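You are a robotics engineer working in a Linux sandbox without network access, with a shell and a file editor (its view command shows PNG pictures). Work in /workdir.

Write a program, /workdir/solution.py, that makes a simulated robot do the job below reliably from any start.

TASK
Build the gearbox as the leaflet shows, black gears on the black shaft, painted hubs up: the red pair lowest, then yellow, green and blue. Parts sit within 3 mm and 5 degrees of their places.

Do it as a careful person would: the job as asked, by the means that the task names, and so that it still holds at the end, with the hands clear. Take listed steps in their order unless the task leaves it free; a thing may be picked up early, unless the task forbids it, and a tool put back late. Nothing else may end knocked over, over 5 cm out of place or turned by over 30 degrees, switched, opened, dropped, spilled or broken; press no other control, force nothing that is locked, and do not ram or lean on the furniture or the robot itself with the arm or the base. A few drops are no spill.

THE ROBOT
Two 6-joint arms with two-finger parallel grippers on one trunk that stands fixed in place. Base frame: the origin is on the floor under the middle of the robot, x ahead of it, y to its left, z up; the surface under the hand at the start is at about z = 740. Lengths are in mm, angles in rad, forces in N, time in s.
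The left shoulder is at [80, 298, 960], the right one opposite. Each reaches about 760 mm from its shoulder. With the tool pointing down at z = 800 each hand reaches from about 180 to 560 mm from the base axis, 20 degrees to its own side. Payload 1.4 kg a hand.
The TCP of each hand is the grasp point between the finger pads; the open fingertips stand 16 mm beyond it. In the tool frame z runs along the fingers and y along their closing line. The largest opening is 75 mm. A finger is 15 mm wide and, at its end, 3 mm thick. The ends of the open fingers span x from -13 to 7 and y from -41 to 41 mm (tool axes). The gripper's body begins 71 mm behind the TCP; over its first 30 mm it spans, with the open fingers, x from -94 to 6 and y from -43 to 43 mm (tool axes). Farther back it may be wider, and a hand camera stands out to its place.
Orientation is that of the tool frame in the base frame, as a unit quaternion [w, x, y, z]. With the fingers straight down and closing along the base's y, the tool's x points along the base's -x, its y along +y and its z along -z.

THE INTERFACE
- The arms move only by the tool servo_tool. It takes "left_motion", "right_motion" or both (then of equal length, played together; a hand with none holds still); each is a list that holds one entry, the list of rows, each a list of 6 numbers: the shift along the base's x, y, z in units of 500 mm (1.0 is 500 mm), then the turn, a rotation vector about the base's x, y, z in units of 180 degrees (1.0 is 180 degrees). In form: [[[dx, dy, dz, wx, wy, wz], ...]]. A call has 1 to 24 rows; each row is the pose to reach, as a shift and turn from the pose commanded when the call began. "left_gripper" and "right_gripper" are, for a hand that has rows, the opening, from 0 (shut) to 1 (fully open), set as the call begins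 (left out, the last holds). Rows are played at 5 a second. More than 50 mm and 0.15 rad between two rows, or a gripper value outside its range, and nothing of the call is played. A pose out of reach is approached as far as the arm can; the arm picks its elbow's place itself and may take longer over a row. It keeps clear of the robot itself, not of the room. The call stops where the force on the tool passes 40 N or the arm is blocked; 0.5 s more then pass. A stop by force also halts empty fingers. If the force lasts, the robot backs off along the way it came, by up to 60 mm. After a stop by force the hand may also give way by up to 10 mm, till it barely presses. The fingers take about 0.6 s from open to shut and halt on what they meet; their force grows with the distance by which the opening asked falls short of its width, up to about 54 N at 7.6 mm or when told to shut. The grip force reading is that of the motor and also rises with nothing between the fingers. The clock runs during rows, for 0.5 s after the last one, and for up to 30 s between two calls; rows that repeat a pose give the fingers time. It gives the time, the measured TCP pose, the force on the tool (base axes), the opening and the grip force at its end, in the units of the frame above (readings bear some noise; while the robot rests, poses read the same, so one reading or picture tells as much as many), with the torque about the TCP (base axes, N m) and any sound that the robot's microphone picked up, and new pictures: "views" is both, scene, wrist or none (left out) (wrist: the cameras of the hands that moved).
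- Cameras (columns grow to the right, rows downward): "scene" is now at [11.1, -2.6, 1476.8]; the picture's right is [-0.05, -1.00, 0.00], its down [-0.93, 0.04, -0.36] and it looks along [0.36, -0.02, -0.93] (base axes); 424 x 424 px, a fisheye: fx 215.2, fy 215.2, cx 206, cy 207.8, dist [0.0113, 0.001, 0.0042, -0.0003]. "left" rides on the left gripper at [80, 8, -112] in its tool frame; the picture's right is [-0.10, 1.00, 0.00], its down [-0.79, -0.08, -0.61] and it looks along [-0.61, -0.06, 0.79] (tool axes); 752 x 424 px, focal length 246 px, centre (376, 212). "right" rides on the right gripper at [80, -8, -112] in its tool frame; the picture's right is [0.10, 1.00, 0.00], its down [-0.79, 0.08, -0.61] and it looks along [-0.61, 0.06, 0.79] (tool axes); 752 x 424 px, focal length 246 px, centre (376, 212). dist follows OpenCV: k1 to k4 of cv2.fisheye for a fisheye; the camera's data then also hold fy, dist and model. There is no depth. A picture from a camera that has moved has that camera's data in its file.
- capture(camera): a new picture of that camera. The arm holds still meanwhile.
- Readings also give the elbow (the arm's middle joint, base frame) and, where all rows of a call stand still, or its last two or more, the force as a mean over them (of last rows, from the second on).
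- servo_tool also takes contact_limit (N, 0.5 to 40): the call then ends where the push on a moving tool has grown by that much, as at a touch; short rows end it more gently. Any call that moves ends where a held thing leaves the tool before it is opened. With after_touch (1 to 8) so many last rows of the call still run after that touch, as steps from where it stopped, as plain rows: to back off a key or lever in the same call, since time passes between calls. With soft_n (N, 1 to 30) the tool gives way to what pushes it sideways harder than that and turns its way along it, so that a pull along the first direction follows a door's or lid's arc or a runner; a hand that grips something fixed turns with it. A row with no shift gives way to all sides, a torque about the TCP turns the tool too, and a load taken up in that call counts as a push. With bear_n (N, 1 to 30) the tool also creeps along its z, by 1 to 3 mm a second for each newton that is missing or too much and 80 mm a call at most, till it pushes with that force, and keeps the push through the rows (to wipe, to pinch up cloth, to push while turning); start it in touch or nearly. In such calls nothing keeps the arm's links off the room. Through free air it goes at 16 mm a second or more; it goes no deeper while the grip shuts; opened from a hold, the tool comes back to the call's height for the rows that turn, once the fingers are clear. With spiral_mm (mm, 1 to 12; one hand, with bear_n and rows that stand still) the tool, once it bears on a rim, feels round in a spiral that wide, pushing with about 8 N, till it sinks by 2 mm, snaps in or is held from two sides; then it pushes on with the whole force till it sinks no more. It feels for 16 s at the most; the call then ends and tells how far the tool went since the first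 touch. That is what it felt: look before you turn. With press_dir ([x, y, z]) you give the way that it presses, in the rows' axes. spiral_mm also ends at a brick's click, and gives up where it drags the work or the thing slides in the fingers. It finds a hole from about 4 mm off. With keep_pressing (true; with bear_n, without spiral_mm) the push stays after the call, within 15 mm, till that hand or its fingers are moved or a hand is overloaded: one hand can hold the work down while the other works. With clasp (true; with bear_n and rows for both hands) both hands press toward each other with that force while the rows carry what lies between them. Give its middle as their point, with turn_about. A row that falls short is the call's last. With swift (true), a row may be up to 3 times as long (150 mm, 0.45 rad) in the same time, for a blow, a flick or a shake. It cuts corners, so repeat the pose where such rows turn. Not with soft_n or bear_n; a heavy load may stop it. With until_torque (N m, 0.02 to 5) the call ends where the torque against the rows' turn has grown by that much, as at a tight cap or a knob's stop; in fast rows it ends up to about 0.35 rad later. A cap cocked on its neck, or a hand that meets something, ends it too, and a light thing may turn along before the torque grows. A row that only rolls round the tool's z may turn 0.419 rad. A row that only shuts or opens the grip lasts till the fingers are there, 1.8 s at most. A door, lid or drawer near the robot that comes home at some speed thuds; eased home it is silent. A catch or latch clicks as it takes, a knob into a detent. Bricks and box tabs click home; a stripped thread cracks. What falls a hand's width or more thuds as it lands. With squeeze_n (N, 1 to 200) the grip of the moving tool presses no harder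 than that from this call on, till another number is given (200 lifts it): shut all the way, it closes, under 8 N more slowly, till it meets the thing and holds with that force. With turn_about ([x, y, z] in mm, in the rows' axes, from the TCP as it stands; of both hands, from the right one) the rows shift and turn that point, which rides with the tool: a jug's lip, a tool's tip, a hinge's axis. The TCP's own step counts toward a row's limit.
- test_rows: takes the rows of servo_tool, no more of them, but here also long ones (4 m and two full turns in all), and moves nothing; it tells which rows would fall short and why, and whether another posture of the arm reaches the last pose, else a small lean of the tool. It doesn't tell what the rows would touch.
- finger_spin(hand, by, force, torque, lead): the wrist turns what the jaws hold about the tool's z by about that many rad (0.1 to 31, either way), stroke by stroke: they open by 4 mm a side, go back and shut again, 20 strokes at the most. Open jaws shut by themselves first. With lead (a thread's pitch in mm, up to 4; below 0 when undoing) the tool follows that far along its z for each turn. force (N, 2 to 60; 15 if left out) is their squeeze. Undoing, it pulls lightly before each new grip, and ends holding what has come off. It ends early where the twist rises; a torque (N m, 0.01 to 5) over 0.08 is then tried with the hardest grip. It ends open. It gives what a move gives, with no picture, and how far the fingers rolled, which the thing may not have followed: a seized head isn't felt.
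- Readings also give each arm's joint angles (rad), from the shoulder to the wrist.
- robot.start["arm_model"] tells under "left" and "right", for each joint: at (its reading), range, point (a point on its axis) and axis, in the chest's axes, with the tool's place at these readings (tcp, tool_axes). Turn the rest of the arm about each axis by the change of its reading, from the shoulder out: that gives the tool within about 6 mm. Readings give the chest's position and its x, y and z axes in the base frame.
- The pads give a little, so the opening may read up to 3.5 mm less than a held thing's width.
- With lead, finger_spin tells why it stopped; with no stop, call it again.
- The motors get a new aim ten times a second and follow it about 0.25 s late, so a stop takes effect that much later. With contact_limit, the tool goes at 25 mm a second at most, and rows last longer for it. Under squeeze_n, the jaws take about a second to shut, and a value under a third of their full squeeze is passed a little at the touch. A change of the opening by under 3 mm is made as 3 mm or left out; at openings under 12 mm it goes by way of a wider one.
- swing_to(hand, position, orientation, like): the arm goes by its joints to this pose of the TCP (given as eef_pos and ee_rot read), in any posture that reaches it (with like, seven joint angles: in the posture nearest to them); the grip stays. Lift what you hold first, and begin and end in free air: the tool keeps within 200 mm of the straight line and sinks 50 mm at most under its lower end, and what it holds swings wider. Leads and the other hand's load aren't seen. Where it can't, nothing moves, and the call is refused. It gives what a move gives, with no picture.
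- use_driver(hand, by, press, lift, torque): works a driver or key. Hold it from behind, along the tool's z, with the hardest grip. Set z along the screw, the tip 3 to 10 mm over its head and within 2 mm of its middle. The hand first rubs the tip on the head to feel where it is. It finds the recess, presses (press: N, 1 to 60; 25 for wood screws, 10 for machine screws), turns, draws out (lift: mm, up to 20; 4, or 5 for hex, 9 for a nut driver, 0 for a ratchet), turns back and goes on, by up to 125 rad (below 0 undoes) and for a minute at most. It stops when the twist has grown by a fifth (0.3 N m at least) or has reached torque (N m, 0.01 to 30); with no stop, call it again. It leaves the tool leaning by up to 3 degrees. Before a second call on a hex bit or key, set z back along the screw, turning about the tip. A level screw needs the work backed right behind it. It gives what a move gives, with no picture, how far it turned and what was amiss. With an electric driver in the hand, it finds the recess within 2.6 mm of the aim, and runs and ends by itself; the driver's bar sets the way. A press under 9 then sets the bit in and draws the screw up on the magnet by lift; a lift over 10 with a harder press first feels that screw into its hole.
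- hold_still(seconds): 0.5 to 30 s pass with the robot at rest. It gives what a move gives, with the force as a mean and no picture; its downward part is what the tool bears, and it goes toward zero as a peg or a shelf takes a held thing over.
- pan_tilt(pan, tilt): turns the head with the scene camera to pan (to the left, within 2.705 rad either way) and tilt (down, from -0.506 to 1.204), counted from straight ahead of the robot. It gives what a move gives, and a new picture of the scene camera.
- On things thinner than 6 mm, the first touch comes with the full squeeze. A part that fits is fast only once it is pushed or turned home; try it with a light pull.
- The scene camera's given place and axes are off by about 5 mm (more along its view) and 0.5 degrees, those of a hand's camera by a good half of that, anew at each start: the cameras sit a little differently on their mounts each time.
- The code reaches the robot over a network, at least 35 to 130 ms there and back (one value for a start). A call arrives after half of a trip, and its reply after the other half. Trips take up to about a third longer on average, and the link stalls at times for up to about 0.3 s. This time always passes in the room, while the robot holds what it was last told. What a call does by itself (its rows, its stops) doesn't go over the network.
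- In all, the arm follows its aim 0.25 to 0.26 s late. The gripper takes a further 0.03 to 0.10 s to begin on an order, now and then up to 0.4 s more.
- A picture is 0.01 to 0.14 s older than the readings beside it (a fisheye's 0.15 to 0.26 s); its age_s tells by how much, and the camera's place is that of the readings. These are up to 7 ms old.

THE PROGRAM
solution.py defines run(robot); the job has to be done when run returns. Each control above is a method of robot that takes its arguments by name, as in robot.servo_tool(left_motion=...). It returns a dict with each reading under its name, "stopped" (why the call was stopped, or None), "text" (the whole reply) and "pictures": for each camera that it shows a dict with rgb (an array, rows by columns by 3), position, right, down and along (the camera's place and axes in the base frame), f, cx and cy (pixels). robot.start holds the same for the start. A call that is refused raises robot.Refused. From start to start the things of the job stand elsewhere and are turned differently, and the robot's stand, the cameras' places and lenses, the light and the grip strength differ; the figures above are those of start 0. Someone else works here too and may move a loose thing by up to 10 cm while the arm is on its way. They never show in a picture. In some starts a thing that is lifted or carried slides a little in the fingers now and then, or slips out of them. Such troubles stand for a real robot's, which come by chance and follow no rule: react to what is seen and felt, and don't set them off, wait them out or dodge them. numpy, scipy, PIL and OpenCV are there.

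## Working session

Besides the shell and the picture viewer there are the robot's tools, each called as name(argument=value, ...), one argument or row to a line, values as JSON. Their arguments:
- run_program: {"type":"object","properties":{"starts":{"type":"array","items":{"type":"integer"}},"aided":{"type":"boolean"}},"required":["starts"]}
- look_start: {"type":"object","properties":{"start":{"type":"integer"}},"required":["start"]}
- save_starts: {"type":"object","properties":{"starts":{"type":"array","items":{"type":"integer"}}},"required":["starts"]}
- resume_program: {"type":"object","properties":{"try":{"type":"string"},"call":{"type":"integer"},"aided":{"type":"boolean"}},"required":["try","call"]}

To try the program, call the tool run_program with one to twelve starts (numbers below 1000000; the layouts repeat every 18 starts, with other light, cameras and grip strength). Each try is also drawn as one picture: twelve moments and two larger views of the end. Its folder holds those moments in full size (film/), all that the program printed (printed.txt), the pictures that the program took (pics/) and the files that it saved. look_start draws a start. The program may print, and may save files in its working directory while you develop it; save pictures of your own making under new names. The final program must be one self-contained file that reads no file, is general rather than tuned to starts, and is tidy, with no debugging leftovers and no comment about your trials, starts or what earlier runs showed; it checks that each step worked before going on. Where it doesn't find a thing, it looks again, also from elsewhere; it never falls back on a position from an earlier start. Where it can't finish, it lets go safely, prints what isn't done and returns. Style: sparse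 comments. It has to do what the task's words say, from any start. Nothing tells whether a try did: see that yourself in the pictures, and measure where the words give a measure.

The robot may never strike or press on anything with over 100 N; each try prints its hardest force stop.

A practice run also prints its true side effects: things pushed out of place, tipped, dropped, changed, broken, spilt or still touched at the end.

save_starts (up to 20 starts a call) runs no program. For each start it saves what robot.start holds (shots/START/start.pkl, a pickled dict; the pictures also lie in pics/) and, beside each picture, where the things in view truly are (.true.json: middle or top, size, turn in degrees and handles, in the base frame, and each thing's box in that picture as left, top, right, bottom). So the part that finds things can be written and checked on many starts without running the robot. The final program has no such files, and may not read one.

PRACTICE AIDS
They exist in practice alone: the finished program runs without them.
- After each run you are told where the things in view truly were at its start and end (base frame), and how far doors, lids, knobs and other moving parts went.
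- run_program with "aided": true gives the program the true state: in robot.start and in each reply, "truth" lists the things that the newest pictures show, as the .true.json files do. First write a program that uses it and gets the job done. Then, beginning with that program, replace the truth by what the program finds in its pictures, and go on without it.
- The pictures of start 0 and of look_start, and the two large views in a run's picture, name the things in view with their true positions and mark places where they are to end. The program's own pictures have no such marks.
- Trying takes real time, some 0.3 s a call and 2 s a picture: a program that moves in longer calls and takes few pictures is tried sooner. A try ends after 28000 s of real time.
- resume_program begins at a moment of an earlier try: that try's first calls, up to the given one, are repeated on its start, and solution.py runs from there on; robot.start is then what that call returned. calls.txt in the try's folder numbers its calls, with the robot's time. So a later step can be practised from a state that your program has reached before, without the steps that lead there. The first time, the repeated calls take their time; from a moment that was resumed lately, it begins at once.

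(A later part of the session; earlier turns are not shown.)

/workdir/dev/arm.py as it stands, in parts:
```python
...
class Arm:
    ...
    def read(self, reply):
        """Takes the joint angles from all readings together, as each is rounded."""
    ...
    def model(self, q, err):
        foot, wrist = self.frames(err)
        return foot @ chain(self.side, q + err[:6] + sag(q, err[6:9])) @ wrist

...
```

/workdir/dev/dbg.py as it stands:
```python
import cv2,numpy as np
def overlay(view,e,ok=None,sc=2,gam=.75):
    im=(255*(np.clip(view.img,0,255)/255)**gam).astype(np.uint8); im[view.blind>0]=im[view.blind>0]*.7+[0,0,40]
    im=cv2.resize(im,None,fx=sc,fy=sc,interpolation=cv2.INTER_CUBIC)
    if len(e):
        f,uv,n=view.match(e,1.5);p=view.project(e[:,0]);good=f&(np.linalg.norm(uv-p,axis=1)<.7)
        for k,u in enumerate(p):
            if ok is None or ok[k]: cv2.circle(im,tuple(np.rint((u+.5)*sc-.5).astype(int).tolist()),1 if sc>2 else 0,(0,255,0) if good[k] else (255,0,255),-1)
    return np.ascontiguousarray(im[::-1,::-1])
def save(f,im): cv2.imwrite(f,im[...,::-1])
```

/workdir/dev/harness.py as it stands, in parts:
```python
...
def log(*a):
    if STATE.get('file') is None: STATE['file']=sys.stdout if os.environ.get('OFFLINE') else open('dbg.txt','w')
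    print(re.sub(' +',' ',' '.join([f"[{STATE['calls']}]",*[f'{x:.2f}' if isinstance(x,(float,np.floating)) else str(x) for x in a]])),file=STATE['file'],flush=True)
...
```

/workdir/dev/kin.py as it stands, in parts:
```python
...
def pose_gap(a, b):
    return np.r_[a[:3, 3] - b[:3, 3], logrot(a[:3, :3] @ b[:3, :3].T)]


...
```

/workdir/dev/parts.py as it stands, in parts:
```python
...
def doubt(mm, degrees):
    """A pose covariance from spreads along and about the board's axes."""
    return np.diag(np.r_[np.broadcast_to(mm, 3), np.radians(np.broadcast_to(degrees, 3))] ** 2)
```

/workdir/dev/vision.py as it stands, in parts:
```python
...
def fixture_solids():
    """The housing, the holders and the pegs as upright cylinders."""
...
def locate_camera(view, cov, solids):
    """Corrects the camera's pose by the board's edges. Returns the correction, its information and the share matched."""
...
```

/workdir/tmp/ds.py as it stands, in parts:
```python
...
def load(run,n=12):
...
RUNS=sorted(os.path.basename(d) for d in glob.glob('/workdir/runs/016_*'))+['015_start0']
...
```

```bash
cd /workdir; cat dev/kin.py dev/arm.py dev/plan.py
```

```text
import numpy as np
from scipy.spatial.transform import Rotation as Rot

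SIDE = {'left': 1.0, 'right': -1.0}
Q_HOME = np.array([0, 0, np.pi / 2, np.pi / 2, np.pi / 2, 0])
Q_LOW = np.array([-2.583, -1.536, 0.035, -1.536, 0.035, -2.059])
Q_HIGH = np.array([3.019, 2.059, 3.054, 1.536, 3.107, 2.059])
DOWN = np.diag([-1.0, 1.0, -1.0])
AHEAD, LEFT, UP = np.eye(3)


def rotvec(w):
    w = np.asarray(w, float)
    return Rot.from_rotvec(w.reshape(-1, 3)).as_matrix().reshape(*w.shape, 3)


def about(axis, angle):
    return rotvec(np.multiply.outer(angle, axis))


def logrot(m):
    return Rot.from_matrix(m).as_rotvec()


def unit(v):
    return np.asarray(v, float) / (np.linalg.norm(v, axis=-1, keepdims=True) + 1e-12)


def tool_rot(yaw, pitch):
    return about(UP, yaw) @ about(-LEFT, pitch) @ DOWN


def pose(p, r=np.eye(3)):
    """A 4 x 4 pose, or a stack of them."""
    m = np.zeros((*np.broadcast_shapes(np.shape(p)[:-1], np.shape(r)[:-2]), 4, 4))
    m[..., :3, :3], m[..., :3, 3], m[..., 3, 3] = r, p, 1
    return m


def inverse(m):
    return np.linalg.inv(m)


def carry(m, x):
    """Points x (n by 3) moved by a pose or by each of a stack of poses."""
    return x @ np.swapaxes(m[..., :3, :3], -1, -2) + m[..., None, :3, 3]


def shifted(m, by):
    return pose(by) @ m


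def pose_gap(a, b):
    return np.r_[a[:3, 3] - b[:3, 3], logrot(a[:3, :3] @ b[:3, :3].T)]


def nudged(m, x):
    return pose(m[:3, 3] + x[:3], rotvec(x[3:]) @ m[:3, :3])


def chain(side, q):
    """The tool's pose in the base frame at joint angles q (one set or a stack)."""
    q = np.asarray(q) - Q_HOME
    y = 300 * side
    points = [[60, y, 920], [80, y, 960], [80, y, 1224], [325, y, 1284], [364.5, y, 1210], [325, y, 1174.7]]
    m = pose([281, y, 1043.7], DOWN)
    for j, axis in reversed(list(enumerate([-side * UP, LEFT, LEFT, LEFT, side * AHEAD, side * UP]))):
        r = about(axis, q[..., j])
        m = pose(points[j] - r @ np.array(points[j]), r) @ m
    return m


def joints_for(side, m):
    """Elbow-up joint angles for tool poses; out of reach, those of the stretched arm."""
    mirror = np.array([1, side, 1])
    p, r = m[..., :3, 3] * mirror, m[..., :3, :3] * mirror * mirror[:, None]
    w = p - 44 * r[..., 0] - 166.3 * r[..., 2] - [60, 300, 960]
    turn = np.arctan2(w[..., 1], w[..., 0])
    r = about(UP, -turn) @ r
    q5 = np.arcsin(np.clip(r[..., 1, 2], -1, 1))
    lean = np.arctan2(-r[..., 0, 2], -r[..., 2, 2])
    roll = about(AHEAD, -q5) @ about(LEFT, -lean) @ r @ DOWN
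    u, v = np.hypot(w[..., 0], w[..., 1]) - 20 + 74 * np.sin(lean), w[..., 2] + 74 * np.cos(lean)
    d, fore = np.hypot(u, v), np.hypot(245, 60)
    q2 = np.arctan2(u, v) - np.arccos(np.clip((264 ** 2 + d * d - fore ** 2) / (2 * 264 * d), -1, 1))
    q3 = np.arccos(np.clip((d * d - 264 ** 2 - fore ** 2) / (2 * 264 * fore), -1, 1)) + np.arctan2(60, 245)
    return np.stack([-turn, q2, q3, lean - q2 - q3 + np.pi, q5 + np.pi / 2, np.arctan2(roll[..., 1, 0], roll[..., 0, 0])], -1)


def joint_room(q):
    """How far (rad) joint angles lie inside their ranges; the elbow counts as stretched at 0.42."""
    return np.minimum(np.minimum(q - Q_LOW, Q_HIGH - q).min(-1) - 0.03, (q[..., 2] - 0.42) / 3)
import numpy as np
from kin import *
from vision import *

# Unknowns of an arm: joint offsets, sag of joints 2 to 4, pose of the arm's foot, pose of the hand on the wrist.
ERROR_SPREAD = np.r_[np.radians([0.8, 0.8, 0.8, 2.5, 2, 2]), np.radians([0.12, 0.15, 0.5]), 12, 12, 8, np.radians([0.6, 0.6, 1.5]),
                     2, 2, 2, np.radians([1, 1, 1])]
PLAY = np.diag(np.r_[0.5, 0.5, 0.5, np.radians([0.12] * 3)] ** 2)
BACKLASH = np.radians([0.06, 0.06, 0, 0.02, 0.1, 0.04])
DEAD_BAND = np.radians([0.03, 0.18, 0.25, 0.55, 0.42, 0.4]) + BACKLASH
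FULL_OPENING = 75.0


class Failed(Exception):
    """A step did not work; the caller looks again and retries."""


def read_pose(reply, name):
    return pose(reply[name + '_eef_pos'], Rot.from_quat(np.roll(reply[name + '_ee_rot'], -1)).as_matrix())


def sag(q, give):
    """How far gravity bends the joints that carry the arm."""
    fore = q[..., 1] + q[..., 2] - np.pi / 2
    lean = fore + q[..., 3] - np.pi / 2
    wrist = 178 * np.cos(lean) - (999 + 459 * np.sin(q[..., 4])) * np.sin(lean)
    elbow = wrist + 18 * (245 * np.cos(fore) + 60 * np.sin(fore))
    shoulder = elbow + 28.5 * 264 * np.sin(q[..., 1])
    load = np.stack([shoulder, elbow, wrist], -1) / 1000 - [6, 4, 0.3]
    return (load * give) @ np.eye(6)[1:4]


class Arm:
    """An arm that is moved in the board frame and learns its own errors from its camera."""

    def __init__(self, robot, name, reply):
        self.robot, self.name, self.side = robot, name, SIDE[name]
        self.board = np.eye(4)
        self.err, self.cov = np.zeros(len(ERROR_SPREAD)), np.diag(ERROR_SPREAD ** 2)
        self.nudge, self.q = np.zeros(6), np.delete(reply[name + '_joint angles'], 2)
        self.read(reply)
        self.aim, self.drift, self.sure, self.adrift = self.q.copy(), np.zeros(6), 0.0, False
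        self.mount = inverse(read_pose(reply, name)) @ camera_pose(reply['pictures'][name])

    def read(self, reply):
        """Takes the joint angles from all readings together, as each is rounded."""
        self.reply = reply
        q = np.delete(reply[self.name + '_joint angles'], 2)
        here = chain(self.side, q)
        jac = np.array([pose_gap(m, here) for m in chain(self.side, q + 1e-5 * np.eye(6))]).T / 1e-5
        weight = 1 / np.r_[[0.1] * 3, [0.0008] * 3, [0.001] * 6]
        gap = np.r_[pose_gap(read_pose(reply, self.name), here), np.zeros(6)]
        q += np.linalg.lstsq(np.r_[jac, np.eye(6)] * weight[:, None], gap * weight, rcond=None)[0]
        self.q = np.clip(self.q, q - BACKLASH, q + BACKLASH)
        self.width = reply[self.name + '_gripper_width']

    def frames(self, err):
        pivot = np.array([450, 150 * self.side, 800])
        foot = pose(pivot + err[9:12], rotvec(err[12:15])) @ pose(-pivot)
        return inverse(self.board) @ foot, pose(err[15:18], rotvec(err[18:21]))

    def model(self, q, err):
        foot, wrist = self.frames(err)
        return foot @ chain(self.side, q + err[:6] + sag(q, err[6:9])) @ wrist

    def hand(self, q=None):
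        """The hand's true pose at joint readings q."""
        m = self.model(self.q if q is None else q, self.err)
        return pose(m[..., :3, 3] + self.nudge[:3], rotvec(self.nudge[3:]) @ m[..., :3, :3])

    def joints(self, m):
        """The joint readings at which the hand truly has these poses."""
        foot, wrist = self.frames(self.err)
        m = pose(m[..., :3, 3] - self.nudge[:3], rotvec(-self.nudge[3:]) @ m[..., :3, :3])
        q = joints_for(self.side, inverse(foot) @ m @ inverse(wrist)) - self.err[:6]
        return q - sag(q - sag(q, self.err[6:9]), self.err[6:9])

    def room(self, m):
        """How far inside its ranges the arm is: as the motors read it, and as its links stand with the hand's true pitch."""
        foot, wrist = self.frames(self.err)
        stretch = 190 * (self.err[3] + 1.5 * self.err[2]) * AHEAD
        links = joints_for(self.side, shifted(inverse(foot) @ m @ inverse(wrist), stretch))
        return np.minimum(joint_room(self.joints(m)), joint_room(links))

    def within_reach(self, m):
        """The pose, drawn toward the shoulder as far as the arm needs."""
        inward = unit((carry(inverse(self.board), np.array([[60, 300 * self.side, 0]]))[0] - m[:3, 3]) * [1, 1, 0])
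        tries = shifted(m, np.arange(0, 200, 2.0)[:, None] * inward)
        return tries[np.argmax(np.minimum(self.room(tries), 0.04))]

    def send(self, aims, opening=None, **options):
        start, lead = chain(self.side, self.aim), np.clip(self.aim - self.q - self.drift, -DEAD_BAND, DEAD_BAND)
        rows = [(pose_gap(m, start) / np.repeat([500, np.pi], 3)).tolist() for m in chain(self.side, np.array(aims))]
        if opening is not None:
            options[self.name + '_gripper'] = float(np.clip(opening / FULL_OPENING, 0, 1))
        self.read(self.robot.servo_tool(**{self.name + '_motion': [rows]}, **options))
        stopped = self.reply['stopped'] or ('out of reach' in self.reply['text'] and 'out of reach')
        self.aim = np.array(aims[-1])
        if stopped or 'bear_n' in options:
            self.aim, self.adrift = self.q + self.drift + lead, True
        return stopped

    def anchor(self):
        """Sets the commanded pose anew where a stop or a search has left it unknown. For free air only."""
        if self.adrift:
            m = chain(self.side, self.aim)
            try:
                self.read(self.robot.swing_to(hand=self.name, position=m[:3, 3].tolist(), like=np.insert(self.aim, 2, 0).tolist(),
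                                              orientation=np.roll(Rot.from_matrix(m[:3, :3]).as_quat(), 1).tolist()))
                self.adrift = False
            except self.robot.Refused:
                self.sure = 0.0

    def follow(self, path, step=30.0, rest=2, opening=None, views='none', free=True, **options):
        """Moves along a path of joint readings in even rows, leading each joint by its friction."""
        path = np.array([self.q, *path])
        poses = chain(self.side, path)
        gaps = np.array([pose_gap(a, b) for a, b in zip(poses[1:], poses)])
        length = np.r_[0, np.cumsum(np.maximum(np.linalg.norm(gaps[:, :3], axis=1), 280 * np.linalg.norm(gaps[:, 3:], axis=1)) + 1e-6)]
        count = int(length[-1] / step) + 1
        shares = np.arange(1, count + 1) / count if count < 4 else np.r_[0.4, 1.1 + np.arange(count - 1), count - 0.3, count] / count
        rows = np.array([np.interp(np.minimum(shares, 1) * length[-1], length, column) for column in path.T]).T
        lead, lag, aims = np.clip(self.aim - self.q - self.drift, -DEAD_BAND, DEAD_BAND), self.q.copy(), []
        for q in rows:
            moves = np.abs(q - lag) > 0.25 * DEAD_BAND
            lead, lag = np.where(moves, np.sign(q - lag) * DEAD_BAND, lead), np.where(moves, q, lag)
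            aims.append(lag + lead + self.drift)
        aims += aims[-1:] * rest
        for chunk in np.array_split(np.array(aims), (len(aims) + 21) // 22, axis=0):
            last = np.array_equal(chunk[-1], aims[-1])
            stopped = self.send(chunk, opening, views=views if last else 'none', **options)
            opening = None
            if stopped:
                return stopped
        if free:
            self.drift += (1 - self.sure) * (lag - self.q)
            self.sure = min(self.sure + 0.35, 0.7)
        return None

    def line(self, goal, **options):
        """Moves the hand straight to a pose."""
        here = self.hand()
        gap = pose_gap(goal, here)
        count = int(np.linalg.norm(gap[:3]) / 8 + np.linalg.norm(gap[3:]) / 0.05) + 1
        way = [nudged(here, gap * (k + 1) / count) for k in range(count)]
        return self.follow([self.joints(m if self.room(m) > -0.02 else self.within_reach(m)) for m in way], **options)

    def settle(self, goal, point, tolerance, back=UP * 9, tries=4):
        """Brings a point of the hand to its goal. Joints stick on small moves, so after a miss it backs off and comes again."""
        point = np.array([point], float)
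        for k in range(tries):
            if k:
                self.line(shifted(goal, back), rest=0, free=False)
            if self.line(goal, step=4):
                raise Failed('the hand was stopped')
            miss = (carry(goal, point) - carry(self.hand(), point))[0]
            log('   settle', miss)  # DBG
            if np.linalg.norm(miss * [1, 1, 0.5]) < tolerance * (1 + 0.15 * k):
                break
        return np.linalg.norm(miss * [1, 1, 0.5])

    def grip(self, opening, rows=4, **options):
        return self.send([self.aim] * rows, opening, **options)

    def fit_mount(self, shots):
        """Finds the camera's true place on the hand from the outlines of the open fingers."""
        views = [(View(pic, self.mount), finger_edges(width)) for pic, width in shots]

        def state(x):
            for view, _ in views:
                view.place(nudged(self.mount, x))
            return [(view, e, lambda e=e: np.ones(len(e), bool)) for view, e in views]

        x, _, share = fit_edges(state, np.zeros(6), np.diag(1 / np.r_[3, 2, 3.5, [0.004] * 3] ** 2), (14, 10, 6, 4, 2, 1.5))
        self.mount = nudged(self.mount, x)
        return share

    def make_view(self, pic, solids):
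        """Places a picture in the board frame, and learns from it how the arm errs."""
        guess = self.model(self.q, self.err) @ self.mount
        view = View(pic, self.mount)
        view.blind = view.outline(hand_hulls(self.width), 2)
        view.place(guess)
        jac = np.array([pose_gap(self.model(self.q, self.err + 0.01 * d) @ self.mount, guess) / 0.01 / d.sum()
                        for d in np.diag(ERROR_SPREAD)]).T
        cov = jac @ self.cov @ jac.T + PLAY
        view.surprise, info, view.share = locate_camera(view, cov, solids)
        if view.share > 0.45:
            gain = self.cov @ jac.T @ np.linalg.inv(cov)
            self.err = self.err + gain @ view.surprise
            self.cov = self.cov - gain @ (cov - np.linalg.inv(np.linalg.inv(cov) + info)) @ gain.T
        else:
            view.place(guess)
        view.hand = pose(view.eye, view.axes) @ inverse(self.mount)
        self.nudge = pose_gap(view.hand, self.model(self.q, self.err))
        return view
import numpy as np
from kin import *
from vision import *
from parts import *

SAFE_HEIGHT = 128.0


def box_points(low, high, step):
    """Points on the faces of a box."""
    grid = np.stack(np.meshgrid(*[np.linspace(a, b, int((b - a) / step) + 2) for a, b in zip(low, high)]), -1).reshape(-1, 3)
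    return grid[np.any((grid == low) | (grid == high), 1)]


def hand_points(opening):
    """Points on the hand in the tool frame."""
    finger = []
    for z in (15.5, 13, 9, 4, -1, -6, -12, -19, -27, -36, -46, -55):
        back, front, thick = (np.interp(-z, -FINGER[:, 0], FINGER[:, k]) for k in (1, 2, 3))
        finger += [[x, opening / 2 + y, z] for x in np.linspace(back, front, int((front - back) / 11) + 2) for y in (0, thick)]
    motor = [[-44 + 30 * np.cos(t), 30 * np.sin(t), z] for t in np.arange(10) * np.pi / 5 for z in (-115, -135, -155, -180, -205)]
    stalk = [[x, y, -115 - 0.15 * x] for x in range(-10, 70, 14) for y in (-12, 12)]
    return np.concatenate([finger, np.multiply(finger, [1, -1, 1]), box_points([-94, -48, -100], [10, 48, -57], 16),
                           motor, stalk, box_points([72, -24, -138], [100, 24, -106], 14)])


def fixture_posts():
    rim = np.array([[x, s * y] for s in (1, -1) for x, y in RIM[::s]])
    wall = np.concatenate([np.linspace(a, b, int(np.linalg.norm(b - a) / 6) + 1, endpoint=False) for a, b in zip(rim, rim[1:])])
    return np.array([[*foot[:2], r + 0.4, h + 0.4] for foot, _, r, h in fixture_solids()]
                    + [[0, s * SEAT_Y, 23.4, SEAT_TOP] for s in (1, -1)] + [[x, y, 3, RIM_TOP] for x, y in wall])


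def gap(side, above):
    return np.where((side > 0) & (above > 0), np.hypot(side, above), np.maximum(side, above))


def ground_gap(x):
    """Distance of points from the table, the board, the housing's base and the leaflet."""
    out = x[..., 2] - TABLE
    for near, far, half, top in ((*BOARD, 0), BASE):
        side = np.maximum(np.maximum(near - x[..., 0], x[..., 0] - far), np.abs(x[..., 1]) - half)
        out = np.minimum(out, gap(side, x[..., 2] - top))
    return np.minimum(out, gap(np.abs(x[..., 1] + 55) - 280, 0.87 * (165 + 0.55 * x[..., 2] - x[..., 0])))


def crowding(hands, opening, posts):
    """A cost for each hand pose: zero with room all round, infinite where the hand would touch."""
    points = hand_points(opening)
    lever = np.linalg.norm(points * [1, 0, 1] - PAD, axis=1)
    x = carry(hands, points).astype(np.float32)
    ratio = (ground_gap(x) / (1 + 0.08 * lever)).min(1)
    low, high = x.min((0, 1)) - 25, x.max((0, 1)) + 25
    posts = posts[np.all((posts[:, :2] + posts[:, 2:3] > low[:2]) & (posts[:, :2] - posts[:, 2:3] < high[:2]), 1)].astype(np.float32)
    for i in np.flatnonzero(ratio > 0.3):
        near = x[i, :, 2] < posts[:, 3].max(initial=-99) + 20
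        if near.any():
            p = x[i, near, None]
            side = np.hypot(p[..., 0] - posts[:, 0], p[..., 1] - posts[:, 1]) - posts[:, 2]
            need = (1 + 0.08 * lever[near])[:, None]
            ratio[i] = min(ratio[i], (gap(side / (need + 3), (p[..., 2] - posts[:, 3]) / need)).min())
    return np.where(ratio > 0.3, 12 * np.maximum(1 - ratio, 0) ** 2, np.inf)


def strain(arm, hands):
    """A cost for each hand pose: small in easy postures, infinite out of reach."""
    q, room = arm.joints(hands), arm.room(hands)
    awkward = 0.25 * (q[..., 4] - np.pi / 2) ** 2 + 0.08 * q[..., 5] ** 2 + 0.6 * (1 + hands[..., 2, 2])
    return np.where(room > 0, awkward + 150 * np.maximum(0.16 - room, 0) ** 2, np.inf)


def best_hands(arm, at, kind, tools, openings, posts, rise, lifts=(0,)):
    """For each grasp the cheapest hand pose with the part at this pose, spun about its axis and lifted as allowed."""
    hands = (at @ kind.spins)[None] @ tools[:, None]
    base = np.maximum(strain(arm, hands), strain(arm, shifted(hands, UP * rise)))
    best, chosen = np.full(len(tools), np.inf), hands[:, 0].copy()
    for lift in lifts:
        cost = np.where(base + 0.03 * lift < best[:, None], base + 0.03 * lift, np.inf)
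        cost[np.isfinite(cost) & (cost > np.sort(cost, 1)[:, min(17, cost.shape[1] - 1), None])] = np.inf
        for opening in np.unique(openings):
            todo = np.isfinite(cost) & (openings == opening)[:, None]
            if todo.any():
                cost[todo] += crowding(shifted(hands[todo], UP * lift), opening, posts)
        better, k = cost.min(1) < best, cost.argmin(1)
        best[better], chosen[better] = cost.min(1)[better], shifted(hands[better, k[better]], UP * lift)
    return best, chosen
```

```bash
cd /workdir; cat dev/job.py dev/harness.py solution.py tmp/ds.py tmp/d1.py
```

```text
import numpy as np
from kin import *
from vision import *
from arm import *
from parts import *
from plan import *

SHAFT_FOOT, BEARING_TOP = 14.0, SEAT_FLOOR + 11
PARKED = np.array([-0.55, 0.1, 1.75, 1.35, 1.57, 0.0])
# The direction, in the tool frame, of the strip that a hand's camera sees below the fingers.
SIGHT = unit([-0.28, 0, 0.96])


class Step:
    """One part's place: where its foot ends, at what height it engages, and how far it may slide down by itself."""

    def __init__(self, kind, x, y, z, entry, slide=0.0, onto=None):
        self.kind, self.at, self.entry, self.slide, self.onto = kind, pose([x, y, z]), entry, slide, onto
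        self.part = None


def leaflet():
    steps = [Step(BEARING, 0, s * SEAT_Y, SEAT_FLOOR, SEAT_TOP, 2.5) for s in (1, -1)]
    shafts = [Step(kind, 0, s * SEAT_Y, SHAFT_FOOT, BEARING_TOP) for kind, s in ((MAIN_SHAFT, 1), (OUTPUT_SHAFT, -1))]
    steps += shafts
    for level, pair in enumerate([*zip(BLACK_GEARS, SILVER_GEARS), (WASHER, WASHER)]):
        z = BEARING_TOP + 13 * level
        for kind, shaft_step in zip(pair, shafts):
            top = SHAFT_FOOT + shaft_step.kind.height
            steps.append(Step(kind, *shaft_step.at[:2, 3], z, top, max(top - z - 16, 6), shaft_step))
    steps.append(Step(DRUM, BOSS_X, 0, BOSS_TOP - 18, BOSS_TOP))
    steps += [Step(DOWEL, 0, s * PILLAR_Y, PILLAR_TOP - 10, PILLAR_TOP, 2) for s in (1, -1)]
    return steps + [Step(PLATE, 0, 0, PILLAR_TOP, SHAFT_FOOT + MAIN_SHAFT.height)]


class Job:
    def __init__(self, robot):
        self.robot = robot
        self.arms = [Arm(robot, name, robot.start) for name in SIDE]
        self.steps, self.parts, self.views = leaflet(), [], []
        self.held, self.in_hand = None, np.eye(4)

    def solids(self, but=None):
        return fixture_solids() + [s for part in self.parts if part is not but for s in part.solids()]

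    def posts(self, but=None):
        return np.concatenate([fixture_posts(), *[part.posts() for part in self.parts if part is not but]])

    def look(self, arm):
        if arm.name not in arm.reply.get('pictures', {}):
            arm.grip(None, 1, views='wrist')
        if self.held:
            self.held.at = arm.hand() @ self.in_hand
        view = arm.make_view(arm.reply['pictures'][arm.name], self.solids())
        self.views.append(view)
        log('view', len(self.views) - 1, arm.name, 'share', view.share, view.surprise[:3], np.degrees(view.surprise[3:]))  # DBG
        return view

    def carried_points(self, arm):
        points = hand_points(arm.width)
        return points if self.held is None else np.r_[points, carry(self.in_hand, self.held.outline())]

    def aloft(self, arm, hand):
        """The pose above this one at which the hand and its load clear everything."""
        low = carry(hand, self.carried_points(arm))[:, 2].min()
        return arm.within_reach(shifted(hand, UP * max(SAFE_HEIGHT - low, 0)))

    def swing(self, arm, q, **options):
        """Rises clear of everything and goes by the joints to readings q."""
        for other in self.arms:
            if other is not arm and np.abs(other.q - PARKED).max() > 0.1:
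                self.park(other)
        self.rise(arm)
        arm.anchor()
        self.sweep(arm, q, **options)

    def rise(self, arm):
        above = self.aloft(arm, arm.hand())
        if above[2, 3] > arm.hand()[2, 3] + 4:
            self.must(arm.line(above, rest=0))

    def sweep(self, arm, q, **options):
        path, points = np.linspace(arm.q, q, 25)[1:], self.carried_points(arm)
        for _ in range(40):
            x = carry(arm.hand(path), points)
            low = (x[..., 2].min(1) < SAFE_HEIGHT - 6) | (ground_gap(x).min(1) < 20)
            if not low[:-1].any():
                break
            path[:-1, 1] -= 0.01 * low[:-1]
        self.must(arm.follow(path, step=36, **options))

    def park(self, arm):
        self.rise(arm)
        self.sweep(arm, PARKED, rest=0)

    def travel(self, arm, hand, **options):
        above = self.aloft(arm, hand)
        if above[2, 3] < hand[2, 3] + 4:
            return self.swing(arm, arm.joints(above), **options)
        self.swing(arm, arm.joints(above), rest=0)
        self.must(arm.line(hand, **options))

    @staticmethod
    def must(stopped):
        if stopped:
            raise Failed(f'the arm was stopped ({stopped})')

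    def viewpoint(self, arm, point, turn=0.0, distance=280.0):
        """A hand pose, clear of everything, from which the camera sees this point."""
        to = carry(arm.board, np.array([point], float))[0] - [60, 300 * arm.side, 0]
        turns = inverse(arm.board)[:3, :3] @ tool_rot(np.arctan2(to[1], to[0]) + turn, np.radians(np.arange(-10, 60, 5)))
        hands = pose(point - turns @ (distance * SIGHT + arm.mount[:3, 3]), turns)
        return self.aloft(arm, hands[np.argmax(np.minimum(arm.room(hands), 0.13))])

    def look_at(self, arm, point, turn=0.0, distance=280.0):
        self.swing(arm, arm.joints(self.viewpoint(arm, point, turn, distance)), views='wrist', opening=FULL_OPENING)
        return self.look(arm)

    def find_board(self):
        self.robot.servo_tool(**{arm.name + '_motion': [[[0, 0, 0, 0, 0, 0]]] for arm in self.arms})
        for arm in self.arms:
            self.must(arm.follow(np.linspace(arm.q, PARKED, 10)[1:], opening=FULL_OPENING, rest=0))
        for pan in (0.0, 0.3, -0.3):
            board, quality = find_board(self.robot.pan_tilt(pan=pan, tilt=1.0)['pictures']['scene'])
            if quality > 0.5:
                for arm in self.arms:
                    arm.board = board
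                return
        raise Failed('the board is not in sight')

    def calibrate(self, arm):
        shots = []
        for turn, distance in ((0.3 * arm.side, 330), (-0.4 * arm.side, 300)):
            self.swing(arm, arm.joints(self.viewpoint(arm, [0, 0, 20], turn, distance)), views='wrist')
            shots.append(arm.reply)
        share = arm.fit_mount([(reply['pictures'][arm.name], reply[arm.name + '_gripper_width']) for reply in shots])
        log('mount', share, arm.mount[:3, 3])  # DBG
        for reply in shots:
            arm.read(reply)
            self.look(arm)

    def survey(self, arm):
        for x, y, turn in ((-140, 120, -0.3), (-140, 350, 0.3), (80, 360, -0.3), (80, 150, 0.35)):
            self.look_at(arm, [x, arm.side * y, 0], arm.side * turn)

    def plan(self, part, step):
        best = (np.inf,)
        tools, widths = part.kind.grasps()
        posts, lifts = self.posts(part), [h for h in (0, 2, 4, 7, 12, 20, 30, 42) if h <= step.slide]
        for arm in self.arms:
            pick, at_pick = best_hands(arm, part.at, part.kind, tools, np.minimum(widths + 13, FULL_OPENING), posts, 25)
            ok = np.flatnonzero(np.isfinite(pick))
            if len(ok):
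                place, _ = best_hands(arm, step.at, part.kind, tools[ok], widths[ok] + 6, posts, step.entry - step.at[2, 3] + 10, lifts)
                cost = pick[ok] + place + 0.02 * np.linalg.norm(tools[ok, :3, 3] + tools[ok, :3, :3] @ PAD - part.kind.middle, axis=1)
                k = cost.argmin()
                log('plan', arm.name, part.kind.name, pick[ok[k]], place[k], 'pitch', np.degrees(np.arctan2(tools[ok[k], 0, 2], -tools[ok[k], 2, 2])))  # DBG
                best = min(best, (cost[k], arm, inverse(part.at) @ at_pick[ok[k]], widths[ok[k]]), key=lambda b: b[0])
        return best

    def pick(self, arm, part, tool, width):
        opening = min(width + 13, FULL_OPENING)
        self.swing(arm, arm.joints(self.aloft(arm, part.at @ tool)), views='wrist', opening=opening)
        sync(self, part)  # DBG
        for height in (None, 35):
            if height:
                self.must(arm.line(arm.within_reach(shifted(part.at @ tool, UP * height)), views='wrist'))
            sync(self, part)  # DBG
            view, before = self.look(arm), part.centre
            share = fit_part(part, [view], doubt([3, 3, 0.3], [0.3, 0.3, 3 if part.kind is PLATE else 0.01]), self.solids(part))
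            log('refit', share, part.centre, part.centre - before)  # DBG
        goal = part.at @ tool
        self.must(arm.line(shifted(goal, UP * 12), step=12))
        log('settled', arm.settle(goal, PAD, 1.0), pose_gap(arm.hand(), goal)[:3])  # DBG
        arm.grip(0, 6)
        log('gripped', arm.width, width, pose_gap(arm.hand(), goal)[:3])  # DBG
        if abs(arm.width - width + 1) > 4:
            raise Failed('the grasp missed')
        self.held, self.in_hand = part, inverse(arm.hand()) @ part.at
        self.in_hand[1, 3] -= (self.in_hand @ np.r_[tool[:3, 3] + tool[:3, :3] @ PAD, 1])[1]
        self.must(arm.line(shifted(arm.hand(), UP * 25), step=8, rest=0))

    def measure_held(self, arm, view):
        part = self.held
        part.at = view.hand @ self.in_hand
        axes = np.kron(np.eye(2), view.hand[:3, :3])
        share = fit_part(part, [view], axes @ doubt([2, 0.5, 2], [1, 3, 1]) @ axes.T, held=True)
        new = inverse(view.hand) @ part.at
        log('in hand', share, pose_gap(new, self.in_hand)[:3], np.degrees(pose_gap(new, self.in_hand)[3:]))  # DBG
        self.in_hand = new
        return share

    def fit(self, arm, step):
        part, posts = self.held, self.posts(self.held)
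        lifts, rise = [h for h in (0, 2, 4, 7, 12, 20, 30, 42) if h <= step.slide], step.entry - step.at[2, 3]
        cost, hands = best_hands(arm, step.at, part.kind, inverse(self.in_hand)[None], np.array([arm.width + 7]), posts, rise + 10, lifts)
        if not np.isfinite(cost[0]):
            raise Failed('no way to place')
        end = hands[0] @ self.in_hand
        log('place', cost, end[:3, 3], np.degrees(arm.joints(hands[0])))  # DBG
        entry = shifted(end, UP * (step.entry - end[2, 3]))
        self.travel(arm, arm.within_reach(shifted(entry, UP * 22) @ inverse(self.in_hand)), views='wrist')
        view = self.look(arm)
        self.measure_held(arm, view)
        if step.onto:
            shaft_part = step.onto.part
            share = fit_part(shaft_part, [view], doubt([1, 1, 0.3], [1.5, 1.5, 0.01]), self.solids(shaft_part))
            top = carry(shaft_part.at, UP[None] * shaft_part.kind.height)[0]
            log('shaft top', share, top)  # DBG
            entry[:2, 3] = top[:2]
        tool = inverse(self.in_hand)
        miss = arm.settle(shifted(entry, UP * 2) @ tool, self.in_hand[:3, 3], 0.8)
        log('above', miss, (arm.hand() @ self.in_hand)[:3, 3])  # DBG
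        first = shifted(entry, -UP * min(5, entry[2, 3] - end[2, 3] + 1))
        stopped = arm.line(first @ tool, step=2, free=False)
        log('entered', stopped, (arm.hand() @ self.in_hand)[:3, 3], arm.reply[arm.name + '_force'])  # DBG
        if (arm.hand() @ self.in_hand)[2, 3] > entry[2, 3] - 2.5:
            arm.grip(None, 3, bear_n=10, spiral_mm=4, press_dir=[0, 0, -1])
            log('spiral', (arm.hand() @ self.in_hand)[:3, 3], arm.reply[arm.name + '_force'], arm.reply['text'].split('head pan')[1][20:], arm.reply['clock'])  # DBG
        stopped = arm.line(shifted(end, -UP * 4) @ tool, step=4, free=False, contact_limit=14)
        log('down', stopped, (arm.hand() @ self.in_hand)[:3, 3], arm.reply[arm.name + '_force'])  # DBG
        arm.grip(arm.width + 8, 4)
        self.held = None
        part.at, part.fitted, step.part = step.at.copy(), True, part
        self.must(arm.line(arm.within_reach(shifted(arm.hand(), UP * 45)), step=12, views='wrist'))
        view = self.look(arm)
        share = fit_part(part, [view], doubt([1, 1, 3], [2, 2, 1]), self.solids(part))
        log('placed', share, part.at[:3, 3], np.degrees(part.at[:2, 2]))  # DBG

    def build(self):
        for step in self.steps:
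            if step.part:
                continue
            loose = [part for part in self.parts if part.kind is step.kind and not part.fitted]
            part = min(loose, key=lambda p: np.linalg.norm(p.centre - step.at[:3, 3] * 5))
            log('=====', step.kind.name, part.centre)  # DBG
            _, arm, tool, width = self.plan(part, step)
            self.pick(arm, part, tool, width)
            self.fit(arm, step)
            checkpoint(self)  # DBG
"""Development only: logging, recording, checkpoints, truth."""
import sys,os,re,builtins,pickle,numpy as np,copy
np.set_printoptions(suppress=True,precision=2,linewidth=200)
STATE={'calls':0,'truth':{},'log':[],'clock':0}
def log(*a):
    if STATE.get('file') is None: STATE['file']=sys.stdout if os.environ.get('OFFLINE') else open('dbg.txt','w')
    print(re.sub(' +',' ',' '.join([f"[{STATE['calls']}]",*[f'{x:.2f}' if isinstance(x,(float,np.floating)) else str(x) for x in a]])),file=STATE['file'],flush=True)
class Recorder:
    def __init__(s,robot): s._r=robot; s.start=robot.start; s.Refused=robot.Refused; s.note(s.start,'start',{})
    def note(s,r,name,kw):
        STATE['log'].append((name,kw,r)); STATE['last']=r
    def __getattr__(s,name):
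        def call(**kw):
            r=getattr(s._r,name)(**kw); STATE['calls']+=1; s.note(r,name,kw)
            if r.get('stopped'): log('STOPPED',r['stopped'])
            return r
        return call
def checkpoint(job):
    d=dict(arms=[{k:v for k,v in a.__dict__.items() if k not in('robot',)} for a in job.arms],calls=STATE['calls'],origin=STATE.get('origin'),
           parts=[(p.kind.name,{k:v for k,v in p.__dict__.items() if k!='kind'}) for p in job.parts],
           steps=[job.parts.index(s.part) if s.part in job.parts else None for s in job.steps])
    pickle.dump(d,open(f"cp_{STATE['calls']}.pkl",'wb')); log('checkpoint')
def restore(job,f):
    import parts as P
    d=pickle.load(open(f,'rb')); STATE['calls']=d['calls']; STATE['origin']=d.get('origin')
    for a,x in zip(job.arms,d['arms']): a.__dict__.update(x)
    K={s.kind.name:s.kind for s in job.steps}
    job.parts=[]
    for n,x in d['parts']:
        p=P.Part(K[n],None); p.__dict__.update(x); job.parts.append(p)
    for s,i in zip(job.steps,d['steps']): s.part=None if i is None else job.parts[i]
def dump(job):
    pickle.dump(STATE['log'],open('log.pkl','wb'))
    V=[]
    for v in job.views:
        v=copy.copy(v); v.img=v.img.astype(np.uint8); v.__dict__.pop('maps',None); V.append(v)
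    pickle.dump(V,open('views.pkl','wb'))
builtins.log=log; builtins.checkpoint=checkpoint
NAMES={'main shaft':'black shaft','output shaft':'silver shaft'}
for a,b,c in zip(('smallest','small','large','largest'),('largest','large','small','smallest'),('red','yellow','green','blue')):
    NAMES[a+' black gear']=f'black gear with the {c} hub'; NAMES[b+' silver gear']=f'silver gear with the {c} hub'
def truth_parts(job):
    import parts as P, kin
    T={}
    for _,_,r in STATE['log']:
        for t in r.get('truth') or []: T[(t['name'],tuple(np.round(np.array(t['centre'])/15)))]=t
    o=np.array([t['centre'] for t in T.values() if t['name']=='main shaft'][0])-[105,150,50]
    K={s.kind.name:s.kind for s in job.steps}; out=[]; STATE['origin']=o
    for t in T.values():
        k=K.get(NAMES.get(t['name'],t['name']))
        if k is None: continue
        c=np.array(t['centre'])-o; c[2]=t['foot_top_z'][0]-754
        at=kin.pose(c) if k is not P.PLATE else kin.pose(c-[0,21,0],kin.about(kin.UP,np.pi/2))
        out.append(P.Part(k,at))
    return out

def sync(job,part):
    import kin
    T=[t for t in STATE['last'].get('truth') or [] if NAMES.get(t['name'],t['name'])==part.kind.name]
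    if T and part.kind.name!='end plate':
        c=min((np.array(t['centre'])-STATE['origin'] for t in T),key=lambda c:np.linalg.norm(c-part.centre))
        if 4<np.linalg.norm(c-part.centre)<120: log('MOVED',c); part.at=kin.shifted(part.at,(c-part.centre)*[1,1,0])
builtins.sync=sync
import sys,traceback
sys.path.insert(0,'/workdir/dev')
from harness import *
from job import *
def run(robot):
    job=Job(Recorder(robot))
    try:
        job.find_board()
        for arm in job.arms[::-1]: job.calibrate(arm); job.survey(arm)
        checkpoint(job)
    except Exception: traceback.print_exc(file=sys.stdout)
    dump(job); print(' '*2000)
import sys,os,pickle,glob; sys.path.insert(0,'/workdir/dev'); os.environ['OFFLINE']='1'
from harness import *
from job import *
import cv2
KINDS={s.kind.name:s.kind for s in leaflet()}
def load(run,n=12):
    V=pickle.load(open(f'/workdir/runs/{run}/views.pkl','rb'))[:n]
    for v in V: v.img=v.img.astype(np.float32); v.maps=None
    L=pickle.load(open(f'/workdir/runs/{run}/log.pkl','rb'))[:18]; T={}
    for _,_,r in L:
        for t in r.get('truth') or []: T[(t['name'],tuple(np.round(np.array(t['centre'])/15)))]=t
    o=np.array([t['centre'] for t in T.values() if t['name']=='main shaft'][0])-[105,150,50]; out=[]
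    for t in T.values():
        k=KINDS.get(NAMES.get(t['name'],t['name']))
        if k is None: continue
        c=np.array(t['centre'])-o; tilt=[v for kk,v in t.items() if 'tilt' in kk or 'tip' in kk]; tilt=tilt[0] if tilt else 0
        f=c.copy(); f[2]=t['foot_top_z'][0]-754
        p=Part(k,pose(f) if k is not PLATE else pose(f-[0,21,0],about(UP,np.pi/2))); p.ttilt=tilt; p.true=c+[0,0,.5]; out.append(p)
    return V,out
RUNS=sorted(os.path.basename(d) for d in glob.glob('/workdir/runs/016_*'))+['015_start0']
def crop(v,x,half=45,size=150):
    uv=v.project(np.array([x],float))[0]; r=half*v.f/((x-v.eye)@v.axes[:,2]); s=size/2/r
    M=np.array([[-s,0,size/2+s*uv[0]],[0,-s,size/2+s*uv[1]]]); return cv2.warpAffine(v.img.astype(np.uint8),M,(size,size),flags=cv2.INTER_CUBIC)
def sheet(ims,cols,f='/workdir/tmp/a.png'):
    ims=list(ims)
    while len(ims)%cols: ims.append(ims[0]*0)
    cv2.imwrite(f,np.vstack([np.hstack(ims[i:i+cols]) for i in range(0,len(ims),cols)])[...,::-1])
import sys,time; sys.path.insert(0,'/workdir/tmp')
from ds import *
from detect import *
def zone(x): return (x[...,0]>ZONE[0])&(x[...,0]<ZONE[1])&(abs(x[...,1])<ZONE[2])
HOME=[(MAIN_SHAFT,pose([105,150,0])),(OUTPUT_SHAFT,pose([105,-150,0])),(WASHER,pose([105,225,8])),(WASHER,pose([105,-225,8])),(PLATE,pose([-60,330,9],about(UP,np.pi/2)))]
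for run in [r for r in RUNS if len(sys.argv)<2 or r.split('start')[1] in sys.argv[1:]]:
    V,T=load(run); t0=time.time(); out=[]
    F=Finder(V,fixture_hulls()); found=[]; L=F.leaflet(); F.explain([L])
    for k,at in HOME:
        q,seen=F.score(k,at[None]); out.append(f'{q[0]*100:.0f}'); found.append(Part(k,at))
    for p in found: F.explain(part_hulls(p))
    P=F.find([*SILVER_GEARS,BEARING,BEARING,*BLACK_GEARS[::-1],DRUM,DOWEL,DOWEL],zone)
    for p in P:
        k=p.kind; t=min([t for t in T if t.kind is k],key=lambda t:np.linalg.norm(t.true-p.centre))
        e=np.linalg.norm(t.true-p.centre); out.append(f"{k.name[:2]}{(k.paint or '')[:1]} {p.merit*100:.0f}"+(f' e{e:.0f}' if e>1.5 else '')+(f" t{p.tilt:.0f}/{t.ttilt}" if p.tilt>1 or t.ttilt else '')+(f' !!!{p.centre.round()}' if e>4 else ''))
    t1=time.time()-t0; q2=[round(100*F.search(k,zone)[0]) for k in (DOWEL,DRUM,BLACK_GEARS[0],BEARING)]
    print(run[9:],len(P),f'{t1:.0f}s','|'.join(out),'false',*q2,flush=True)
```

```bash
cd /workdir; cat tmp/sv.py tmp/ov.py; grep -h "view\|mount" runs/016_start23/dbg.txt runs/016_start29/dbg.txt | head -40
```

```text
import sys,pickle; sys.path.insert(0,'/workdir/dev')
import cv2,numpy as np
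from vision import *
run=sys.argv[1];sc=float(sys.argv[2]);cols=int(sys.argv[3]);V=pickle.load(open(f'runs/{run}/views.pkl','rb'))
ims=[cv2.resize(np.ascontiguousarray(V[int(k)].img[::-1,::-1,::-1]),None,fx=sc,fy=sc,interpolation=cv2.INTER_AREA if sc<1 else cv2.INTER_CUBIC) for k in sys.argv[4:]]
while len(ims)%cols: ims.append(ims[0]*0)
cv2.imwrite('tmp/a.png',np.vstack([np.hstack(ims[i:i+cols]) for i in range(0,len(ims),cols)]))
import sys,pickle; sys.path.insert(0,'/workdir/dev')
from harness import *
from job import *
from dbg import *
run=sys.argv[1];V=pickle.load(open(f'runs/{run}/views.pkl','rb'));ims=[]
for k in sys.argv[3:]:
    v=V[int(k)];v.img=v.img.astype(np.float32);e=board_edges(v.eye)
    ims.append(overlay(v,e,v.shows(e[:,0])&~hidden(e[:,0],v.eye,fixture_solids())&~behind_housing(v,e[:,0]),sc=float(sys.argv[2])))
save('tmp/a.png',np.vstack(ims))grep: runs/016_start23/dbg.txt: No such file or directory
grep: runs/016_start29/dbg.txt: No such file or directory
```

```bash
cd /workdir; cat dev/dbg.py; ls runs/016_start23; grep -h "view\|mount" runs/016_start23/printed.txt runs/016_start29/printed.txt | head -40; python tmp/ov.py 016_start23 1 2 3
```

```text
import cv2,numpy as np
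def overlay(view,e,ok=None,sc=2,gam=.75):
    im=(255*(np.clip(view.img,0,255)/255)**gam).astype(np.uint8); im[view.blind>0]=im[view.blind>0]*.7+[0,0,40]
    im=cv2.resize(im,None,fx=sc,fy=sc,interpolation=cv2.INTER_CUBIC)
    if len(e):
        f,uv,n=view.match(e,1.5);p=view.project(e[:,0]);good=f&(np.linalg.norm(uv-p,axis=1)<.7)
        for k,u in enumerate(p):
            if ok is None or ok[k]: cv2.circle(im,tuple(np.rint((u+.5)*sc-.5).astype(int).tolist()),1 if sc>2 else 0,(0,255,0) if good[k] else (255,0,255),-1)
    return np.ascontiguousarray(im[::-1,::-1])
def save(f,im): cv2.imwrite(f,im[...,::-1])
calls.txt
cp_17.pkl
film
film.png
log.pkl
pics
printed.txt
solution.py
views.pkl
[6] mount 0.96 [  79.22   -6.86 -110.61]
[6] view 0 right share 0.94 [ 16.81 -12.69   1.84] [-3.77  3.39  3.24]
[6] view 1 right share 0.88 [ 0.45 -0.19 -0.03] [0.39 0.41 0.01]
[7] view 2 right share 0.79 [ 1.76  1.16 -1.62] [ 0.29 -0.28 -0.39]
[8] view 3 right share 0.49 [-1.65  0.77 -0.23] [ 0.21 -0.04  0.11]
[9] view 4 right share 0.75 [-0.47  0.77 -0.85] [ 0.43  0.14 -0.05]
[10] view 5 right share 0.83 [-0.11  0.83 -0.28] [0.03 0.02 0.12]
[13] mount 0.86 [  78.92    8.25 -109.51]
[13] view 6 left share 0.92 [ 8.49  0.34 -0.32] [ 1.65 -1.37 -1.56]
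[13] view 7 left share 0.86 [ 0.37 -0.01  0.09] [0.15 0.16 0.09]
[14] view 8 left share 0.76 [ 0.86 -0.36 -0.99] [-0.2  -0.21  0.35]
[15] view 9 left share 0.83 [-1.73 -0.85 -1.05] [-0.6  -0.03  0.03]
[16] view 10 left share 0.81 [-0.3   0.42 -0.87] [-0.12 -0.01  0.04]
[17] view 11 left share 0.84 [-0.65  0.02 -0.41] [ 0.09  0.02 -0.14]
[6] mount 0.93 [  80.34   -7.7  -110.97]
[6] view 0 right share 0.95 [ 14.   -19.5    1.24] [-2.73  3.05  1.67]
[6] view 1 right share 0.88 [-0.5  0.1  0.9] [ 0.31  0.32 -0.1 ]
[7] view 2 right share 0.87 [ 1.93  0.64 -1.52] [ 0.2  -0.35 -0.35]
[8] view 3 right share 0.47 [-1.66  0.75 -0.43] [ 0.5  -0.02  0.03]
[9] view 4 right share 0.78 [-0.3   0.29 -1.27] [ 0.55  0.07 -0.14]
[10] view 5 right share 0.81 [-0.29  1.47 -0.78] [0.02 0.1  0.21]
[13] mount 0.92 [  80.39    5.37 -112.34]
[13] view 6 left share 0.90 [ 7.43 -3.59 -0.31] [ 0.9   0.8  -1.67]
[13] view 7 left share 0.86 [0.69 0.66 0.08] [-0.13  0.14  0.18]
[14] view 8 left share 0.92 [ 0.85 -0.8  -1.4 ] [-0.24 -0.08  0.42]
[15] view 9 left share 0.95 [ 0.14 -1.   -1.15] [-0.5  -0.05 -0.04]
[16] view 10 left share 0.89 [-0.59  1.18 -1.07] [-0.13  0.03  0.21]
[17] view 11 left share 0.83 [-0.36 -0.1  -0.34] [ 0.08  0.02 -0.17]
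```

View /workdir/tmp/a.png

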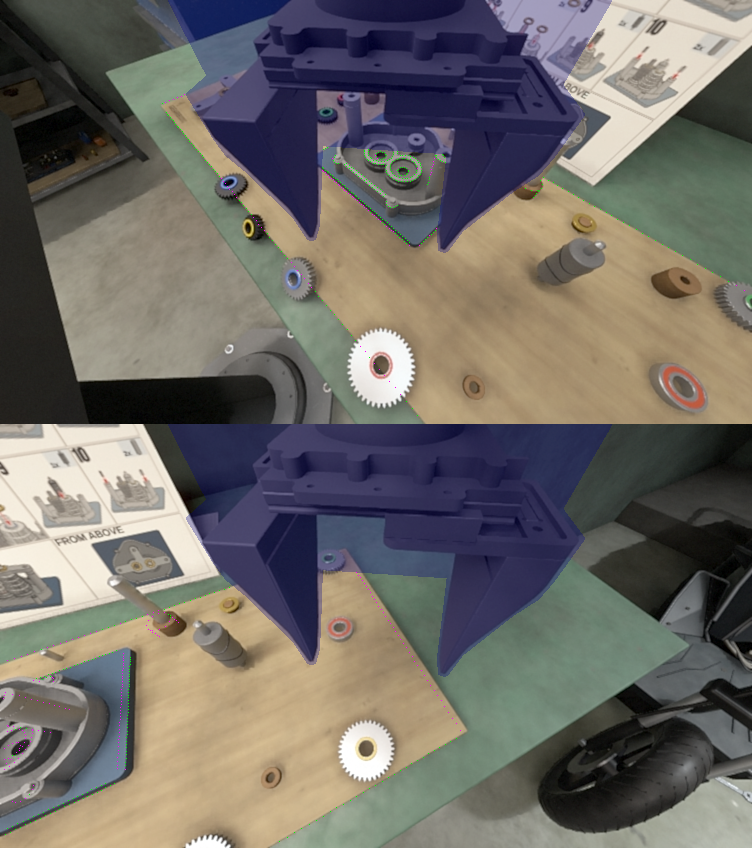

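```bash
cd /workdir; cat > tmp/r1.py <<'E'
import sys; sys.path.insert(0,'/workdir/tmp')
from ds import *
for run in RUNS:
    V,T=load(run); L=pickle.load(open(f'/workdir/runs/{run}/log.pkl','rb'))
    for k,v in enumerate(V):
        if v.share<0.7:
            s0=v.share
            x,info,s=locate_camera(v,doubt(8,2.0),fixture_solids())
            r=L[{2:7,3:8,4:9,5:10,8:14,9:15,10:16,11:17}.get(k,6)][2]; n='right' if k<6 else 'left'
            print(run,k,round(s0,2),round(s,2),x[:3],np.degrees(x[3:]),np.degrees(np.delete(r[n+'_joint angles'],2)).round(),r['pictures'][n].get('age_s'))
E
python tmp/r1.py
```

```text
016_start23 3 0.49 0.94 [ 0.53  3.07 -1.04] [0.62 0.09 0.1 ] [-18.  28.  86.  67.  88.  17.] 0.127
016_start27 3 0.49 0.9 [ 0.38  2.44 -1.12] [0.7  0.08 0.13] [-16.  29.  85.  69.  91.  17.] 0.133
016_start29 3 0.47 0.88 [ 0.26  1.77 -1.21] [0.78 0.08 0.17] [-18.  29.  85.  68.  89.  18.] 0.112
```

```bash
cd /workdir; cat > tmp/r2.py <<'E'
import sys; sys.path.insert(0,'/workdir/tmp')
from ds import *
from scipy.optimize import least_squares
import matplotlib; matplotlib.use('Agg'); import matplotlib.pyplot as plt
run='015_start0'
V=pickle.load(open(f'/workdir/runs/{run}/views.pkl','rb')); L=pickle.load(open(f'/workdir/runs/{run}/log.pkl','rb'))
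cp=pickle.load(open(f'/workdir/runs/{run}/cp_355.pkl','rb'))
fig,ax=plt.subplots(2,3,figsize=(12,6))
for ai,name in enumerate(SIDE):
    arm=Arm.__new__(Arm); arm.__dict__.update(cp['arms'][ai]); rows=[]; prev=None; d=np.zeros(6)
    for _,_,r in L:
        arm.read(r)
        if prev is not None: d=np.where(abs(arm.q-prev)>0.004,np.sign(arm.q-prev),d)
        prev=arm.q.copy()
        if name in r.get('pictures',{}):
            im=r['pictures'][name]['rgb']
            for v in V:
                if v.share>.7 and (v.img[::40,::40]==im[::40,::40]).all(): rows.append((arm.q.copy(),d.copy(),v.hand))
    Q=np.array([r[0] for r in rows]); D=np.array([r[1] for r in rows]); H=[r[2] for r in rows]
    W=1/np.r_[[.4]*3,[.0015]*3]
    def res(e): return np.r_[np.concatenate([pose_gap(h,m)*W for h,m in zip(H,arm.model(Q,e))]),e/ERROR_SPREAD]
    e=least_squares(res,arm.err,x_scale=ERROR_SPREAD,loss='soft_l1').x; out=[]
    for q,h in zip(Q,H):
        m=arm.model(q,e); J=np.array([pose_gap(x,m) for x in arm.model(q+1e-5*np.eye(6),e)]).T/1e-5
        out.append(np.linalg.solve((J*W[:,None]).T@(J*W[:,None])+np.eye(6)*1e3,(J*W[:,None]).T@(pose_gap(h,m)*W)))
    out=np.degrees(out); print(name,len(Q),out.std(0))
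    for c,j in enumerate((4,3,5)): ax[ai,c].scatter(np.degrees(Q[:,j]),out[:,j],c=D[:,j],cmap='coolwarm'); ax[ai,c].set_title(f'{name} q{j+1}')
plt.tight_layout(); plt.savefig('tmp/a.png',dpi=70)
E
python tmp/r2.py
```

```text
Traceback (most recent call last):
  File "/workdir/tmp/r2.py", line 4, in <module>
    import matplotlib; matplotlib.use('Agg'); import matplotlib.pyplot as plt
    ^^^^^^^^^^^^^^^^^
ModuleNotFoundError: No module named 'matplotlib'
```

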